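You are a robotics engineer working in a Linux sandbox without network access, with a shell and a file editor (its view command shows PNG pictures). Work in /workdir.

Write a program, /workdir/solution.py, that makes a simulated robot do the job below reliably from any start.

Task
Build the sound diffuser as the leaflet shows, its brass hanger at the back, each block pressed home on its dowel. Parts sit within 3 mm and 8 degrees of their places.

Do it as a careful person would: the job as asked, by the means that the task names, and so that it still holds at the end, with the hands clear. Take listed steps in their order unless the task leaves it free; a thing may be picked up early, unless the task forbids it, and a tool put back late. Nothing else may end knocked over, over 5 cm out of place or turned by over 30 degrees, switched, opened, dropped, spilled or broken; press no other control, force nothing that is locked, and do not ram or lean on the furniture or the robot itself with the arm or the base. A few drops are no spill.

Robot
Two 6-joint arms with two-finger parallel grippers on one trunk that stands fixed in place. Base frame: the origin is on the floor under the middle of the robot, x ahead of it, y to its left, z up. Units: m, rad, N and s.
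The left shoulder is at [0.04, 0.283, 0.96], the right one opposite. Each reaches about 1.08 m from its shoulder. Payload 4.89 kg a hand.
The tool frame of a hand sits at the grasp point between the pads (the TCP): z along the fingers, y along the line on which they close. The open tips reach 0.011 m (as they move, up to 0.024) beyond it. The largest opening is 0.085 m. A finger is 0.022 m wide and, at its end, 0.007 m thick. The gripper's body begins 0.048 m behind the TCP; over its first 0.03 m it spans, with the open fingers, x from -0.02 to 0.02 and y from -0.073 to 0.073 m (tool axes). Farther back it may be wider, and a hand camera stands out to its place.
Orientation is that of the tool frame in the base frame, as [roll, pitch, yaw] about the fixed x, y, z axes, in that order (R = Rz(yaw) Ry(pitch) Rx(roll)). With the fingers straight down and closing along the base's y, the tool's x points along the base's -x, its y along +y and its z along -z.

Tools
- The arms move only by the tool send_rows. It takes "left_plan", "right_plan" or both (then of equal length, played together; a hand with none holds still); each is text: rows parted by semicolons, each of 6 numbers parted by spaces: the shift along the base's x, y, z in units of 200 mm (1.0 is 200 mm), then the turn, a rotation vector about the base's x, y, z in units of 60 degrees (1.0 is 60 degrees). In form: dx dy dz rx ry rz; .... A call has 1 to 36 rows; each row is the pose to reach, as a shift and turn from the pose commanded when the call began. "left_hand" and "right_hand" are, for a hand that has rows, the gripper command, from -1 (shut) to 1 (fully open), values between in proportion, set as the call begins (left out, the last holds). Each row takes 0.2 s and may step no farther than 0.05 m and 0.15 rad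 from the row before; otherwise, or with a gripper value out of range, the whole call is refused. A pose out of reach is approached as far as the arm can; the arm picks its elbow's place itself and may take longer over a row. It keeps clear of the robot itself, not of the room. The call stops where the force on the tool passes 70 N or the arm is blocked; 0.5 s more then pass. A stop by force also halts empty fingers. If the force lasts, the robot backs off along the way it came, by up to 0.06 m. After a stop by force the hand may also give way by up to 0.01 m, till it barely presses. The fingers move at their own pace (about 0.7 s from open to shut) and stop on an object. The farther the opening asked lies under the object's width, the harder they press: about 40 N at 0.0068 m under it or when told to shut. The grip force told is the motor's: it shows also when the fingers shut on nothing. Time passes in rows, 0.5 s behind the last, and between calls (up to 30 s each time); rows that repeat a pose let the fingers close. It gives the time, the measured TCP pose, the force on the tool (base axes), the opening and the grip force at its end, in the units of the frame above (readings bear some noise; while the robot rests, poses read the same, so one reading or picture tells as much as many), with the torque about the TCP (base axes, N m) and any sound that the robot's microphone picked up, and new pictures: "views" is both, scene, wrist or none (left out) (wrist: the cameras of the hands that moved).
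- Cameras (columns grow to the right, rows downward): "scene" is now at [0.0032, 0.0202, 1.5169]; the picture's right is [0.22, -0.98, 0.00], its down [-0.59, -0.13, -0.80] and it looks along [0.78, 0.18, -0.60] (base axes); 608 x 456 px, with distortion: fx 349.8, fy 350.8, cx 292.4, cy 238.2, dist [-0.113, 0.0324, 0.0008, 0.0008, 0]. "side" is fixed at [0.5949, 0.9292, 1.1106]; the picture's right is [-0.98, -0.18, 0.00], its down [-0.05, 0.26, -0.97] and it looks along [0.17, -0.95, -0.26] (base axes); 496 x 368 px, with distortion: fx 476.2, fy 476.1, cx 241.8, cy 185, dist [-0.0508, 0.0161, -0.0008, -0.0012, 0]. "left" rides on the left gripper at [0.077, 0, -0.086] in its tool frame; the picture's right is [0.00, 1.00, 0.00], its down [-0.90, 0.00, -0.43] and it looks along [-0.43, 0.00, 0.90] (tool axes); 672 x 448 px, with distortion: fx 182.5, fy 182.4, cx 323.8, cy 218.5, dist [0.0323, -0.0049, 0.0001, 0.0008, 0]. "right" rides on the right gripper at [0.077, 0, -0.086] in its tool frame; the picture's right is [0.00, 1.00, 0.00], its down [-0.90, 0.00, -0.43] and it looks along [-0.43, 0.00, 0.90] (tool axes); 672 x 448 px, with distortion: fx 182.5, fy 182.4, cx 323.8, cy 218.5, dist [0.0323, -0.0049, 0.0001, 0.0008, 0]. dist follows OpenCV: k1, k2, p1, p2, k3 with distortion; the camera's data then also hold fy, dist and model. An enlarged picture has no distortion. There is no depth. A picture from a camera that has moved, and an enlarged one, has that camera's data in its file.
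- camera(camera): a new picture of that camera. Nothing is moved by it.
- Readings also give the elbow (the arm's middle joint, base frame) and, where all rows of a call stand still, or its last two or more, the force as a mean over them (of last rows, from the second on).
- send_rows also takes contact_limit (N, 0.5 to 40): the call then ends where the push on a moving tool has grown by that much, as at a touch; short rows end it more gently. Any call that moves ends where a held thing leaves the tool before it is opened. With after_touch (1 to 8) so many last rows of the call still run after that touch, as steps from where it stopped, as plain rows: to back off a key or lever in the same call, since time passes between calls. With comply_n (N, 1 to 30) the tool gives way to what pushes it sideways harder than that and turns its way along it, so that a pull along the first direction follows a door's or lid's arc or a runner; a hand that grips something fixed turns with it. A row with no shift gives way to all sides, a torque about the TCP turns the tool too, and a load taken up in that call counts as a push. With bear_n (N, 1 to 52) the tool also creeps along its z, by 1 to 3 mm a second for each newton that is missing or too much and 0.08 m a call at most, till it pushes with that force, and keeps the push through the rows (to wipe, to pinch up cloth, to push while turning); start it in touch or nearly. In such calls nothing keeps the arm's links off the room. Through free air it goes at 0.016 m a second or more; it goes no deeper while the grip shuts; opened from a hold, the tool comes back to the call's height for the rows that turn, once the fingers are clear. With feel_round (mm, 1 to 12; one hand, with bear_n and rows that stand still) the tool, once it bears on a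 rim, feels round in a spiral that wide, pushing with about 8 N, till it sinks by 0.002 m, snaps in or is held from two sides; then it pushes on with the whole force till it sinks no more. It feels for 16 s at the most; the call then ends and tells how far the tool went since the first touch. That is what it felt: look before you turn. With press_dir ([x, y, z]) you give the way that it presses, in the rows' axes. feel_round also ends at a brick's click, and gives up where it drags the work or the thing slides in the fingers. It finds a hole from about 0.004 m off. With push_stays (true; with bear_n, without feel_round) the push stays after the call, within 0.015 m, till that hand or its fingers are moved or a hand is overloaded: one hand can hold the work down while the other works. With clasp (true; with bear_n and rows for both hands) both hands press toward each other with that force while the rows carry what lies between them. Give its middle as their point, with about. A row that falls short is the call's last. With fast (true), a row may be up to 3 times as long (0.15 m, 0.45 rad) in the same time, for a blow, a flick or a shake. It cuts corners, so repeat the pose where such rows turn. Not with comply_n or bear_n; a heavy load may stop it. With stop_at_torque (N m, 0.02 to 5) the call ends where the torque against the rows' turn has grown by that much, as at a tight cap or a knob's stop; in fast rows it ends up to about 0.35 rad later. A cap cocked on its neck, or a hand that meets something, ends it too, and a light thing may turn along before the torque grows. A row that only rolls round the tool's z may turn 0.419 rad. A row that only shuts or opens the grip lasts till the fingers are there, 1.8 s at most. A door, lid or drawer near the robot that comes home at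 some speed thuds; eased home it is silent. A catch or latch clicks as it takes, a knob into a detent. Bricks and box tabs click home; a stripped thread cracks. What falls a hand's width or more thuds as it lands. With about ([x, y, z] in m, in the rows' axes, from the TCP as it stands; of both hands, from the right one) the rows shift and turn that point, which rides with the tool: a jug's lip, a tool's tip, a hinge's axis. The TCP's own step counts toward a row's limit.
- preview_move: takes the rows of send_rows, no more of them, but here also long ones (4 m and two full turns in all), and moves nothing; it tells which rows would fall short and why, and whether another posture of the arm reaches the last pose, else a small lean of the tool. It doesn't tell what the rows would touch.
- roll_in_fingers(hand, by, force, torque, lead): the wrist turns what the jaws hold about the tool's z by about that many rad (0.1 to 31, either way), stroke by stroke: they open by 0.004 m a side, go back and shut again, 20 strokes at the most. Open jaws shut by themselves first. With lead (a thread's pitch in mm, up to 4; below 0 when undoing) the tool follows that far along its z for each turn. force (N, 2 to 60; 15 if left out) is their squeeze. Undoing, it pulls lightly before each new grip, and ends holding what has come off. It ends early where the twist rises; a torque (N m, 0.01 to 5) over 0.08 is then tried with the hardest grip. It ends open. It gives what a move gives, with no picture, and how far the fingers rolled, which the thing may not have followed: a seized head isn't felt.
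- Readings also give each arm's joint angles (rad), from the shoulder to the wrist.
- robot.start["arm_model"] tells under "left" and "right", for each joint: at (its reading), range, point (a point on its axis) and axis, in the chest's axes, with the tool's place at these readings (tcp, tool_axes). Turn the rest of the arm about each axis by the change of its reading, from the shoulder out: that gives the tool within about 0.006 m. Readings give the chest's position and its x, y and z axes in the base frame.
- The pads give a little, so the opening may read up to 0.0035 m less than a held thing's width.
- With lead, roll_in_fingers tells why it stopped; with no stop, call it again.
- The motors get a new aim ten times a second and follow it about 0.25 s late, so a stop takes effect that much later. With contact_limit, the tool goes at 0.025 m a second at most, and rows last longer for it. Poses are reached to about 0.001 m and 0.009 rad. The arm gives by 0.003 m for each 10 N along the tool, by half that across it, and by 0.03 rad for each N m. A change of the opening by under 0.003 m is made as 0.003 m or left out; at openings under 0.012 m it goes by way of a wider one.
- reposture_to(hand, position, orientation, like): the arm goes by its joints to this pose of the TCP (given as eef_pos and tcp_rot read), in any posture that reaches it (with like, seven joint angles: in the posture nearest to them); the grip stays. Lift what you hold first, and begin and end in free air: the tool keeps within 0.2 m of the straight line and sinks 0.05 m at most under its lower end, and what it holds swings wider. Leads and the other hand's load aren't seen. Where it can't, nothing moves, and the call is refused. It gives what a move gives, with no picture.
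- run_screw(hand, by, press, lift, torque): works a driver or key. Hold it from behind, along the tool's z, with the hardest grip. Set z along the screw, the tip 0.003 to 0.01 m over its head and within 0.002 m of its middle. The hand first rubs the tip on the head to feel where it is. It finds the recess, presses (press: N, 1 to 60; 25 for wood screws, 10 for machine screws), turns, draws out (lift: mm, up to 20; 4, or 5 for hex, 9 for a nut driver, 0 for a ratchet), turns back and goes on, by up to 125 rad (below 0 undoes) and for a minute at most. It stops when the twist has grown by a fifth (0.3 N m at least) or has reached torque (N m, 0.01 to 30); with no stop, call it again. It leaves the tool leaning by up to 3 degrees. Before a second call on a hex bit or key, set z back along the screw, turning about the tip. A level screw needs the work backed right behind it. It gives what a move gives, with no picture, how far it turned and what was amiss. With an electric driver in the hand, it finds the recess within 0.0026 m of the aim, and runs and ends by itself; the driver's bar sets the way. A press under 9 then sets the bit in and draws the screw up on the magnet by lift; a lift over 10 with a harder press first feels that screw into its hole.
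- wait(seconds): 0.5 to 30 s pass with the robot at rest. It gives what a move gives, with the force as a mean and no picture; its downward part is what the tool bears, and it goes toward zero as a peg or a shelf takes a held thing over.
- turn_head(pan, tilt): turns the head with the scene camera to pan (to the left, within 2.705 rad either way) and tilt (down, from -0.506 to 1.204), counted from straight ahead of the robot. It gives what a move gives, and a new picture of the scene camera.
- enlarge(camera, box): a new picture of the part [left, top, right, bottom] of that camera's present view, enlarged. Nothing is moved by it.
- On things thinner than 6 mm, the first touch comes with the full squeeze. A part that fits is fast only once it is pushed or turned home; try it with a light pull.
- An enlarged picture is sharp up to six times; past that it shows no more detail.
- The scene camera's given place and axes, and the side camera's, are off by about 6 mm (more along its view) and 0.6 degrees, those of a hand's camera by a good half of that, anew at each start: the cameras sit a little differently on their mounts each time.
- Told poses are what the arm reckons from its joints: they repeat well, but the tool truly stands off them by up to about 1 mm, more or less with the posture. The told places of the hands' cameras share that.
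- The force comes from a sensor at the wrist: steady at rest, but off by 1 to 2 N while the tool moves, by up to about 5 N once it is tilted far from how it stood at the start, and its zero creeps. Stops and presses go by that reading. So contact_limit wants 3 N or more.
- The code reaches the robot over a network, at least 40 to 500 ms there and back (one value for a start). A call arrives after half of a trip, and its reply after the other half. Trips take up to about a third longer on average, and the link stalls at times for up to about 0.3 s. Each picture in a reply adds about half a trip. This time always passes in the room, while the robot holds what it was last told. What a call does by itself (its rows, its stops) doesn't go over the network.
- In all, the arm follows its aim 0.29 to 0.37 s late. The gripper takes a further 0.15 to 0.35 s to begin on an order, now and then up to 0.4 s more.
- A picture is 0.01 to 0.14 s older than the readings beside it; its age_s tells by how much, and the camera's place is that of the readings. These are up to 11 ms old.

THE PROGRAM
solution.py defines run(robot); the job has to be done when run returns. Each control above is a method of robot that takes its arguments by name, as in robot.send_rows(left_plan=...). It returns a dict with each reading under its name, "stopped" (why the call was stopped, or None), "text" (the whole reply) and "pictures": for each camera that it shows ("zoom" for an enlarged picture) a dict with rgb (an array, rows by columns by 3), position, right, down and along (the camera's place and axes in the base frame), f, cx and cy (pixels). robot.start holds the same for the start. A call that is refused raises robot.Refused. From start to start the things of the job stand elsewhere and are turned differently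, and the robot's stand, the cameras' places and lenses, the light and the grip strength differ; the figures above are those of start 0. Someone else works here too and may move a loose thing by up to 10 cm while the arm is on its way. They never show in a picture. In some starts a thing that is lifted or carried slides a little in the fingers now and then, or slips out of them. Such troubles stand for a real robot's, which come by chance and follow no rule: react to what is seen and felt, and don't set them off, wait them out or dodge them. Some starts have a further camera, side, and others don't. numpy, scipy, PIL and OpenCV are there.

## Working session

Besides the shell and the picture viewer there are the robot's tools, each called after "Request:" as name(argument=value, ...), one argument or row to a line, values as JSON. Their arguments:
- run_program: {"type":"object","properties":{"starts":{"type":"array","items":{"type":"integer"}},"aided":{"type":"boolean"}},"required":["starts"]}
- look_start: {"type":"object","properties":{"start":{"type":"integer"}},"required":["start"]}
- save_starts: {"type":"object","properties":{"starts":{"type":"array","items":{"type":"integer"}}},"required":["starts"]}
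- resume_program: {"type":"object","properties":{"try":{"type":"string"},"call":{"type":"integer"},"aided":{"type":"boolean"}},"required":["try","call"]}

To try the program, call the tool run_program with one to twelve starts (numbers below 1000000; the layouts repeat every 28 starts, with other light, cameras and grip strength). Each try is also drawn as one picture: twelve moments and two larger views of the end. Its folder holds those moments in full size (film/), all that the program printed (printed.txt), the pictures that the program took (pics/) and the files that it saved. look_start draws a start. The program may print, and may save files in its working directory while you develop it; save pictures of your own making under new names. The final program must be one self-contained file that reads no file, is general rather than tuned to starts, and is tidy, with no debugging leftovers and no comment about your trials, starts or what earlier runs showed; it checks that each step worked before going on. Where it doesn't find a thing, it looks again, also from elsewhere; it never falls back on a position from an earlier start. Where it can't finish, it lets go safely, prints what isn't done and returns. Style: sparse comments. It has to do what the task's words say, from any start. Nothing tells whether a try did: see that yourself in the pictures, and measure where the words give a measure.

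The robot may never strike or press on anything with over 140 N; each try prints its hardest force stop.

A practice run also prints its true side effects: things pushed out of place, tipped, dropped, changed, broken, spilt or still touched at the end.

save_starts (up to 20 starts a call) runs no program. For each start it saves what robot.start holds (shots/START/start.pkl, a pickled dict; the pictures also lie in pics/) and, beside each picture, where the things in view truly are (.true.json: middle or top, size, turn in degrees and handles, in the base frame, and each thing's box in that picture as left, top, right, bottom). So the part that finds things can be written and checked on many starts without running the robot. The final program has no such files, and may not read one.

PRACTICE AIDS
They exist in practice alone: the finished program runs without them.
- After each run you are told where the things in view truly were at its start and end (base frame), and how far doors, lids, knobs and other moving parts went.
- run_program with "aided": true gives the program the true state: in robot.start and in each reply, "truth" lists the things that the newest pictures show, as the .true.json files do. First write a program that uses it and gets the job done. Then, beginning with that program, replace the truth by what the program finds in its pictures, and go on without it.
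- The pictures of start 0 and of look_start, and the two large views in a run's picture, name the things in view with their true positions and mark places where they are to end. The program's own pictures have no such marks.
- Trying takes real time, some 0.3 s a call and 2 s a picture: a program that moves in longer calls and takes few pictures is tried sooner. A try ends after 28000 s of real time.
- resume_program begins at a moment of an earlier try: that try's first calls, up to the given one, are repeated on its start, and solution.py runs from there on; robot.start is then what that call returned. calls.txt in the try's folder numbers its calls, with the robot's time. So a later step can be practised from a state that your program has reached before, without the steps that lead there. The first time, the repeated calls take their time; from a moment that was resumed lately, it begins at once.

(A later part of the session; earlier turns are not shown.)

```bash
cd /workdir && wc -l parts/*.py && cat dbg.sh sum.sh && ls runs | tail -30
```

```text
  139 parts/a_base.py
  184 parts/b_view.py
  261 parts/c_robot.py
  106 parts/d_board.py
  204 parts/e_blocks.py
  111 parts/f_bench.py
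  334 parts/g_plan.py
  407 parts/h_build.py
   56 parts/x_exp.py
 1802 total
#!/bin/bash
# debug build: dbg.sh [block limit]
cd /workdir; cat parts/[a-x]_*.py > solution.py; echo "LIMIT = ${1:-99}" >> solution.py; python -c "import ast;ast.parse(open('solution.py').read())"
#!/bin/bash
# anomalies of a run's starts: sum.sh 012
for d in /workdir/runs/$1_*; do echo "== $d"; f=$d/debug.txt; [ -f $f ] || f=$d/printed.txt; python - $f <<'P'
import re,sys
L=open(sys.argv[1]).read().split('\n');picks=[];held=[];moves=0;regr=0;late=0
for i,l in enumerate(L):
    l=re.sub(r'stopped in row (\d+) \(\w+ hand\): the force on the tool changed.*?tool got',r'STOP\1',l)
    if ' MOVE ' in l: moves+=1;regr+='slot None' in l;last=l
    elif ' pick ' in l: picks.append([float(x) for x in re.findall(r'\[([-\d.]+)\]',l)[:3]])
    elif re.search(r' held [-\d]',l): held.append(float(l.split('held')[1].split()[0]))
    show=not l.startswith(('#',' ')) and l or any(k in l for k in(' slid ','board moved',' known ')) or ("'contact_limit': 25" in l and 'snap' not in l) or ('stopped' in l) or ('thud' in l) or ("'contact_limit': 8" in l and 'STOP' in l) or ("'contact_limit': 12" in l and 'STOP' in l and 'snap' not in l and "'contact_limit': 25" not in L[i+1]) or ("'contact_limit': 33" in l or "'contact_limit': 40" in l)
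    if show: print(l[:210])
print('moves',moves,'regrasps',regr,'pick edges',sorted(p[0] for p in picks)[:3],'colour',sorted(p[1] for p in picks)[:3],'held',sorted(held)[:4])
P
done
013_start38
013_start39
013_start40
013_start42
013_start43
013_start44
014_start45
014_start47
014_start48
014_start49
014_start51
014_start52
014_start54
014_start55
015_start68
015_start72
015_start75
015_start77
017_start57
017_start58
017_start59
017_start60
017_start62
017_start63
017_start64
017_start72
018_start65
018_start66
018_start67
018_start72
```

```bash
cd /workdir && cat parts/h_build.py
```

```text
# Left hand's survey poses over the table, from the board's middle: place, lean, heading, roll.
SURVEY = (((-0.08, 0.14, 0.173), 0.1, 0, 0), ((-0.04, 0.38, 0.193), 0, 0, 0), ((0.02, 0.3, 0.183), 0.15, 0, -np.pi / 2),
          ((-0.14, 0.2, 0.163), 0, 0, np.pi / 2), ((-0.24, 0.26, 0.133), 0.6, -0.9, np.pi))
SURVEY_SHIFTS = ((0, 0, 0), (-0.1, 0.06, 0.03), (0.05, -0.02, 0.06))
NEARBY = np.array(sorted(itertools.product(np.arange(-0.2, 0.01, 0.02), (0, -0.03, -0.06), (0, 0.03)), key=np.linalg.norm))
PAST_THE_FINGERS = (152, 0, 496, 230)


class Builder(Body):
    def __init__(self, robot):
        super().__init__(robot)
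        self.bench = None

    def go(self, hand, goal, aside=None):
        self.travel(hand, goal, self.bench.obstacles(hand.held), self.bench.board[2, 3] + 0.09, aside)

    def park(self):
        left, right = self.hands
        self.go(left, left.park, right.park)

    def find_board(self):
        """The board's rough pose, by the head camera."""
        for turn in (0, 0.3, -0.3):
            around = rot(turn * Z) @ [0.85, 0, 0.76]
            self.turn_head(around)
            board, score = spot_board(self.look(None, around + CORNERS * [0.25, 0.45, 0]), around)
            if score > 0.55:
                self.turn_head(board[:3, 3])
                view = self.look(None, apply(board, CORNERS * [0.17, 0.16, 0.03] + [-0.08, 0, 0]))
                board, covariance, count = fit_board(view, board, np.repeat([0.03, 0.02], 3), 0.008, 0.06)
                if count > 80:
                    return copy.copy(view), board, covariance
        raise Trouble("the board wasn't found")

    def read_leaflet(self):
        board = self.bench.board
        for size in (1, 0.7, 1.6):
            plan = read_plan(self.look(None, apply(board, CORNERS * [0.04, 0.22, 0.15] * size + [0.2, 0, 0.1])))
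            if plan is not None:
                return plan
        for hand in self.hands:
            middle = apply(board, [0.18, 0, 0.06])
            tool = viewpoint(hand, middle, unit([-1, 0, 0.8]), 0.4, self.bench.obstacles())
            if tool is not None:
                self.go(hand, tool)
                plan = read_plan(self.look(hand, middle + CORNERS * [0.04, 0.22, 0.12]))
                if plan is not None:
                    return plan
        raise Trouble("the leaflet couldn't be read")

    def survey(self, shift):
        """Pictures of the whole table, by the head and then by both hands."""
        board = self.bench.board
        self.park()
        views = [self.look(None, apply(board, CORNERS * [0.17, 0.16, 0.03] + [-0.08, y, 0] + shift * X))
                 for y in (-0.27, 0, 0.27)]
        for place, lean, heading, roll in SURVEY:
            goals = []
            for hand in self.hands:
                tool = board @ tool_down(np.add(place, shift) * [1, hand.side, 1], lean, heading * hand.side, roll * hand.side)
                tools = pose(tool[:3, :3], tool[:3, 3] + NEARBY * [1, hand.side, 1])
                free = hand.kin.solve(tools)[1] & (hand.leeway(tools, self.bench.obstacles()) > ROOM)
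                goals.append(tools[free.argmax()] if free.any() else hand.aim)
            self.go(self.hands[0], *goals)
            views += [self.look(hand, frame=PAST_THE_FINGERS) for hand in self.hands]
        return views

    def sight_board(self, views):
        """The board as each hand picture shows it."""
        guess, views = self.bench.board, [view for view in views if view.hand]
        widest = sorted(views, key=lambda view: -view.sees(apply(guess, DOWELS * 1.3)).sum())[:2]
        first = max((fit_board(view, guess, np.full(6, 0.02), 0.02, 0.06) for view in widest), key=lambda fit: fit[2])[0]
        fits = [(view, *fit_board(view, level(first), np.full(6, 0.01), 0.012, 0.02)) for view in views]
        self.note("board", [fit[3] for fit in fits])
        return [(copy.copy(view), T, covariance) for view, T, covariance, count in fits if count > 35]

    def settle(self, sightings, views, felt=None):
        """Takes on the board pose and the cameras' mounts that explain the sightings."""
        board, mounts = calibrate(sightings, self.bench.board, felt)
        self.mounts.update(mounts)
        for view in views:
            view.T = view.told @ self.mounts[view.hand]
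        self.bench.carry(board)
        self.note("settled", board[:3, 3], felt or 0, *(np.r_[T[:3, 3], rotvec(T[:3, :3])] for T in mounts.values()))
        for block in self.bench.blocks:
            block.T = fit_block(views, block.kind, block.T, self.bench.solids(block))
        self.bench.measure([view for view in views if not view.hand])

    def set_up(self):
        self.send({hand: thin_out(hand.aim, hand.swing(hand.aim, hand.park)) for hand in self.hands},
                  {hand: OPEN for hand in self.hands})
        sightings, views = [self.find_board()], []
        self.bench = Bench(self.hands, level(sightings[0][1]), [])
        self.bench.plan = self.read_leaflet()
        for shift in SURVEY_SHIFTS:
            fresh = self.survey(shift)
            views += fresh
            sightings += self.sight_board(fresh)
            if all(sum(view.hand is hand for view, _, _ in sightings) >= 2 for hand in self.hands):
                break
        else:
            raise Trouble("the hands' cameras didn't make out the board")
        self.settle(sightings, views)
        if not hanger_at_back(views, self.bench.board):
            raise Trouble("the board's hanger isn't at the back")
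        if not self.recognise(views):
            self.take_stock(views)
        self.bench.measure([view for view in views if not view.hand])
        spots = [[x, y, 0] for x in (-0.075, -0.04, 0) for y in (-0.06, -0.02, 0.02, 0.06)]
        self.settle(sightings, views, self.touch(apply(self.bench.board, spots)))

    def touch(self, points, force=None):
        """Sets shut fingertips down on one of the points and gives the height felt; pushes there if asked."""
        hand, tool = self.bench.poke(points)
        self.go(hand, shifted(tool, 0.025 * Z))
        self.grip(hand, 0)
        touched = self.move(hand, shifted(tool, -0.015 * Z), contact_limit=4)
        height = tip_corners(hand.now, 0)[:, 2].min() if touched else None
        if touched and force:
            self.push(hand, force)
        self.move(hand, shifted(tool, 0.025 * Z))
        self.grip(hand, OPEN)
        return height

    def follow_board(self, views, span, screens=()):
        """Takes on a shift of the board if the views show one; gives the views trued to it, and their marks."""
        bench, seen, weights = self.bench, {}, []
        marks = [board_marks(view, bench.board, bench.placed(), screens) for view in views]
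        for view, local in zip(views, marks):
            T, _, count = fit_board(view, bench.board, np.repeat([span / 4, span / 2], 3), span, marks=local)
            self.note("follow", T[:3, 3] - bench.board[:3, 3], count, len(local))
            if count > 15 + 0.4 * len(local):
                seen[view] = T
                weights.append(count)
        if sum(weights) > 60:
            mean = level(np.average(list(seen.values()), axis=0, weights=weights))
            mean[2, 3] = bench.board[2, 3]
            if gap(mean, bench.board)[0] > 0.0045:
                self.note("board moved", mean[:3, 3])
                bench.carry(mean)
        return ([view.moved(bench.board @ inv(seen.get(view, bench.board))) for view in views],
                [apply(bench.board, local) for local in marks])

    def recognise(self, views):
        """Keeps the loose blocks that the views bear out and looks for the rest; tells whether all are known."""
        bench = self.bench
        for block in bench.loose():
            solids = bench.solids(block)
            T = fit_block(views, block.kind, block.T, solids)
            edges, colour, count = evidence(views, T[None], np.array([block.kind]), solids)
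            if edges * colour > 0.45:
                block.T = T
                block.seek_hole(views, solids)
            elif count > 20:
                bench.blocks.remove(block)
        for _ in range(2):
            wanted = np.bincount(bench.plan) - np.bincount([block.kind for block in bench.blocks], minlength=4)
            if wanted.any():
                bench.blocks += find_blocks(views, bench.board[2, 3] + TABLE, jig_boxes(bench.board), bench.blocks, wanted)
        self.note("known", wanted, np.bincount([block.kind for block in bench.blocks], minlength=4))
        return len(bench.blocks) == len(bench.plan)

    def take_stock(self, views=()):
        """Surveys the table, from further places as long as a block is missing."""
        for shift in SURVEY_SHIFTS[bool(views):]:
            fresh = self.survey(shift)
            self.follow_board(fresh, 0.025, [block.box for block in self.bench.loose()])
            views = [*views[-len(fresh):], *fresh]
            if self.recognise(views):
                return

    def seek_hole(self, block):
        """Looks at a block's end faces until it is plain which one has the hole."""
        block.inspected = True
        for end in sorted((-1, 1), key=lambda end: end * (block.T[0, 2] - 2 * block.T[2, 2])):
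            axis = block.T[:3, 2] * end
            face = block.place + block.half[2] * axis
            for hand in sorted(self.hands, key=lambda hand: -hand.side * (face[1] + 0.2 * axis[1])):
                other = self.other(hand)
                obstacles = self.bench.obstacles() + other.boxes(other.park)
                tool = viewpoint(hand, face, unit(axis + 0.4 * Z), 0.22, obstacles, self.bench.solids(block))
                if tool is not None:
                    self.go(hand, tool)
                    block.seek_hole([self.look(hand, block.corners(0.03))], self.bench.solids(block))
                    break
            if block.certainty >= 1.5:
                return

    def watch_pose(self, move):
        """Where the idle hand sees the block from the side as it hovers over its dowel."""
        other, tool, height = self.other(move.hand), move.target @ move.grasp, self.bench.hover(move.slot)
        side = tool[:3, 1] * np.sign(tool[:3, 1] @ [-0.5, other.side, 0])
        arm = [part for lift in (0, height + 0.03) for part in move.hand.boxes(shifted(tool, lift * Z), 0.012)]
        above = box([-0.3, -0.6, TABLE], [0.2, 0.6, 0.085], self.bench.board)
        return viewpoint(other, move.target[:3, 3] + height * Z, unit(side + 0.5 * Z), 0.32,
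                         self.bench.obstacles() + arm + [above])

    def pick(self, move, aside):
        """Takes the block, once a close look has borne out where it is; tells whether it did."""
        hand, block, bench = move.hand, move.block, self.bench
        self.go(hand, raised(twisted(block.T @ move.grasp, move.twist), APPROACH), aside)
        if abs(hand.opening - gape(move.twist)) > 0.003:
            self.grip(hand, gape(move.twist))
        view, solids = self.look(hand, block.corners(0.045)), bench.solids(block)
        T = fit_block([view], block.kind, block.T, solids, (0.003, 0.003, 0.0006, 0.01, 0.01, 0.06), (0.004, 0.002, 0.0012))
        edges, colour, count = evidence([view], T[None], np.array([block.kind]), solids)
        self.note("pick", edges, colour, count, T[:3, 3] - block.place, rotvec(T[:3, :3] @ block.T[:3, :3].T))
        if count > 6 and (edges < 0.35 or colour < 0.4):
            block.doubted, T = not block.doubted, block.T
            if block.doubted:
                raise Trouble(f"a {NAMES[block.kind]} block doesn't show where it was")
        block.T, block.doubted = T, False
        block.seek_hole([view], solids)
        if block.T is not T:
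            return False
        goal = twisted(T @ move.grasp, move.twist)
        self.move(hand, raised(goal, APPROACH), goal, contact_limit=8)
        if gap(hand.now, goal)[0] < 0.003:
            self.grip(hand, 0)
            hand.held, hand.grasp = block, move.grasp if move.twist else squared(inv(T) @ hand.now)
        if not self.holds(hand):
            bench.failures.append(goal)
            raise Trouble(f"the fingers didn't get hold of a {NAMES[block.kind]} block")
        return True

    def holds(self, hand):
        return hand.held is not None and abs(hand.opening - WIDTH) < 0.0035

    def check_hold(self, hand):
        if not self.holds(hand):
            raise Trouble(f"the {hand.name} hand has lost its block")

    def release(self, hand):
        self.grip(hand, max(OPEN, min(hand.opening + 0.008, 0.085)))
        hand.held = None

    def put_down(self, hand, target):
        block, goal = hand.held, target @ hand.grasp
        self.go(hand, raised(goal, 0.03))
        self.check_hold(hand)
        self.move(hand, shifted(goal, -0.004 * Z), contact_limit=5)
        block.T = target
        self.release(hand)

    def measure_grasp(self, hand, slot, cameras):
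        """Finds how the block sits in the fingers, also if it has slid or is upside down.

        Returns how far the block's foot is from where the arm reckons it to be; None if it isn't made out.
        """
        bench, block = self.bench, hand.held
        T, kinds = hand.now @ inv(hand.grasp), np.array([block.kind])
        points = np.vstack([apply(T, CORNERS * (block.half + 0.012)), apply(bench.board, DOWELS[slot] + CORNERS * [0.05, 0.05, 0])])
        views = [self.look(camera, points) for camera in cameras]
        own = views[0].T
        views, marks = self.follow_board(views, 0.008, bench.solids(block) + [(shifted(T, -0.003 * Z), block.half + 0.004)])
        tool, solids = shifted(hand.now, apply(views[0].T @ inv(own), T[:3, 3]) - T[:3, 3]), bench.solids(block)

        def fit(grasp):
            T, trued = fit_held(views, marks, block.kind, tool, grasp, solids)
            return evidence(trued, T[None], kinds, solids)[0][0], T, trued

        score, T, trued = fit(hand.grasp)
        self.note("held", score, (inv(hand.now) @ T - inv(hand.grasp))[:3, 3], rotvec((inv(hand.now) @ T @ hand.grasp)[:3, :3]))
        for bar, shrink, scope in ((0.65, 2, 1), (0.55, 4, 2.2)):
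            if score < bar:
                grid = np.mgrid[-0.012:0.013:0.0015, -0.008:0.02:0.0015, -0.4:0.41:0.04].reshape(3, -1, 1)
                out, down, turn = scope * grid
                places = tool[:3, 3] + out * unit(np.cross(tool[:3, 1], Z)) - down * Z
                slid = pose(rot(turn * tool[:3, 1]) @ tool[:3, :3], places) @ inv(hand.grasp)
                merits = merit([view.shrunk(shrink) for view in views], slid, np.repeat(kinds, len(slid)), solids)
                score, T, trued = max([(score, T, trued), *(fit(inv(slid[i]) @ tool) for i in np.argsort(-merits)[:6])],
                                      key=lambda result: result[0])
                self.note("slid", score, (inv(hand.now) @ T - inv(hand.grasp))[:3, 3], rotvec((inv(hand.now) @ T @ hand.grasp)[:3, :3]))
        if score < 0.4:
            return None
        seen = copy.copy(block)
        seen.T = T
        seen.seek_hole(trued, solids)
        hand.grasp, block.T, block.certainty = squared(inv(seen.T) @ tool), block.T @ inv(T) @ seen.T, seen.certainty
        foot = -block.half[2] * Z
        self.note("foot", apply(seen.T, foot) - apply(bench.board, DOWELS[slot]), seen.place)
        return apply(seen.T, foot) - apply(hand.now @ inv(hand.grasp), foot)

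    def insert(self, move, watch):
        """Lines the block up over its dowel, slides it down and presses it home."""
        hand, block, other, bench = move.hand, move.block, self.other(move.hand), self.bench
        height, seat, self.heard = bench.hover(move.slot), inv(bench.board) @ move.target, ""
        sidestep, attempt = np.zeros(3), 0
        for _ in range(7):
            hover = shifted(bench.board @ seat @ hand.grasp, height * Z)
            self.go(hand, hover, watch)
            self.check_hold(hand)
            if watch is not None and gap(other.now, watch)[0] > 0.05:
                self.go(other, watch)
            error = self.measure_grasp(hand, move.slot, [hand] if watch is None else [hand, other])
            goal = bench.board @ seat @ hand.grasp
            if np.any(np.greater(gap(hover, shifted(goal, height * Z)), (0.005, 0.06))):
                seats = seat @ QUARTERS
                cost, q = bench.rate(hand, bench.board @ seats @ hand.grasp, bench.obstacles(block), height, 0.002)
                if np.isinf(cost).all():
                    return self.put_down(hand, bench.refuge(hand))
                if np.isinf(cost[0]):
                    seat, watch = seats[np.argmin(cost + turning_time(q, q[0]))], None
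                continue
            goal = shifted(goal, sidestep if error is None else sidestep - error)
            self.move(hand, shifted(goal, height * Z), goal, contact_limit=12)
            short = hand.now[2, 3] - goal[2, 3]
            if "snap" not in self.heard:
                self.check_hold(hand)
            if "snap" in self.heard or short < 0.005:
                block.T, block.slot, bench.failures = bench.board @ seat, move.slot, []
                return self.press_home(hand, block)
            if error is None:
                break
            sidestep, attempt = bench.sidestep(move.slot, short, attempt), attempt + 1
            self.note("caught", short, sidestep)
        block.certainty, block.inspected = 0.0, False
        bench.failures.append(goal)
        raise Trouble(f"a {NAMES[block.kind]} block wouldn't go onto its dowel")

    def press_home(self, hand, block):
        """Presses the block till it snaps: first in the grip, then harder with the fingertips on its top."""
        if "snap" not in self.heard:
            self.push(hand, 25)
        self.release(hand)
        top = block.place + block.half[2] * Z
        for force in (33, 40, 40):
            block.home = "snap" in self.heard
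            if block.home:
                return
            height = self.touch([top], force)
            if "snap" not in self.heard and (height is None or abs(height - top[2]) > 0.005):
                block.slot = None
                raise Trouble(f"a {NAMES[block.kind]} block isn't on its dowel")
        block.home = "snap" in self.heard

    def step(self, kind, slacks):
        if not self.bench.loose(kind):
            raise Trouble(f"a {NAMES[kind]} block is missing")
        for block in self.bench.loose(kind):
            if block.certainty < 1.5 and not block.inspected:
                self.seek_hole(block)
        move = self.bench.next_move(kind, slacks)
        if move is None:
            self.bench.failures.clear()
            raise Trouble(f"no way was found to take a {NAMES[kind]} block")
        self.note("move", move)
        watch = None if move.slot is None else self.watch_pose(move)
        if self.pick(move, watch):
            if move.slot is None:
                self.put_down(move.hand, move.target)
            else:
                self.insert(move, watch)

    def free_hands(self):
        for hand in self.hands:
            if self.holds(hand):
                self.put_down(hand, self.bench.refuge(hand))
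            elif hand.held or hand.opening < WIDTH:
                self.release(hand)

    def build(self):
        self.set_up()
        in_trouble, idle = False, 0
        while self.bench.open_slots() and idle < 24:
            left = len(self.bench.open_slots())
            try:
                if in_trouble:
                    self.free_hands()
                    self.take_stock()
                in_trouble = False
                self.step(min(self.bench.plan[self.bench.open_slots()]), SLACKS[idle // 8:])
            except Trouble as trouble:
                print(f"{trouble}; looking again")
                in_trouble, idle = True, idle + 1
            idle = idle + 1 if len(self.bench.open_slots()) == left else 0

    def finish(self):
        """Lets go, takes the hands clear and says what isn't done."""
        if self.bench is None:
            print("Not done: no block is placed.")
            return
        for action in (self.free_hands, self.free_hands, self.park):
            try:
                action()
            except Trouble as trouble:
                print(trouble)
        placed = self.bench.placed()
        missing, unpressed = len(DOWELS) - len(placed), sum(not block.home for block in placed)
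        if missing or unpressed:
            print(f"Not done: {missing} blocks aren't placed, {unpressed} weren't heard to snap home.")
        else:
            print("Done: all blocks are pressed home.")

    def note(self, *what):
        pass


def run(robot):
    builder = Builder(robot)
    try:
        builder.build()
    except (Trouble, robot.Refused) as trouble:
        print(trouble)
    builder.finish()
```

```bash
cd /workdir && ./dbg.sh && cat parts/x_exp.py && grep -n "skip\|% 2" solution.py | head; df -h /workdir | tail -1; du -sh runs
```

```text
import pickle, traceback, time
np.set_printoptions(precision=4, suppress=True, linewidth=220)
LOG = []
import builtins, io
DBG = io.StringIO()
def dprint(*a): builtins.print(*a, file=DBG)
def print(*a): builtins.print(*a); dprint(*a)
WORLD = {}
class Enough(BaseException): pass
class Rec:
    def __init__(s, robot):
        s.r = robot; s.start = robot.start; s.Refused = robot.Refused; s.last = robot.start; s.n = 0
        LOG.append(('start', {}, robot.start))
    def __getattr__(s, n):
        f = getattr(s.r, n)
        def g(**k):
            r = f(**k); LOG.append((n, k, r)); s.n += 1
            if 'left_eef_pos' in r: s.last = r
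            if n == 'send_rows':
                hs = [h for h in HANDS if h + '_plan' in k]
                opts = {a: (round(b, 2) if isinstance(b, float) else b) for a, b in k.items() if not a.endswith('_plan')}
                if opts or r['stopped'] or r.get('heard'):
                    dprint(f"    #{s.n} {r['clock']:.1f}", len(k[hs[0] + '_plan'].split(';')), opts,
                          *[f"{h} p{r[h+'_eef_pos']} F{r[h+'_force']} o{r[h+'_opening']}" for h in hs], r['stopped'], r.get('heard', ''))
            return r
        return g
def desc(T):
    return f"lean {np.degrees(np.arccos(np.clip(-T[2,2],-1,1))):3.0f} head {np.degrees(np.arctan2(T[1,2],T[0,2])):4.0f} cam {'top' if T[2,0]>0 else 'und'}"
def _note(self, what, *a):
    r = self.robot
    if what == 'move':
        b = self.bench
        WORLD or WORLD.update(B=b.board, blocks=[(x.kind, x.T, x.certainty) for x in b.blocks], tray=b.tray, sur=b.surroundings, plan=b.plan)
        if len(self.bench.placed()) >= LIMIT: raise Enough
        mv = a[0]
        dprint(f"#{r.n} {r.last['clock']:4.0f} MOVE {NAMES[mv.block.kind]} at {mv.block.place} z{mv.block.T[:3,2].round(2)} c{mv.block.certainty:.1f} {mv.hand.name} slot {mv.slot} cost {mv.cost:.1f} tw {mv.twist} | {desc(mv.block.T@mv.grasp)} -> {desc(mv.target@mv.grasp)}")
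    else:
        dprint(f"  #{r.n} {r.last['clock']:4.0f}", what, *[np.round(x, 4) for x in a])
Builder.note = _note
def run(robot):
    robot = Rec(robot)
    builder = Builder(robot)
    try:
        try:
            builder.build()
        except (Trouble, robot.Refused) as trouble:
            print(trouble)
        except Enough:
            pass
        builder.finish()
    except Exception:
        print(traceback.format_exc())
    print('clock', robot.last['clock'], 'cpu', time.process_time())
    pickle.dump(LOG, open('log.pkl', 'wb')); pickle.dump(WORLD, open('world.pkl', 'wb')); open('debug.txt', 'w').write(DBG.getvalue())
1014:                      if lean < 0.7 or roll % 2 == 0])
/dev/vda        252G  2.9G   79G   4% /
704M	runs
```

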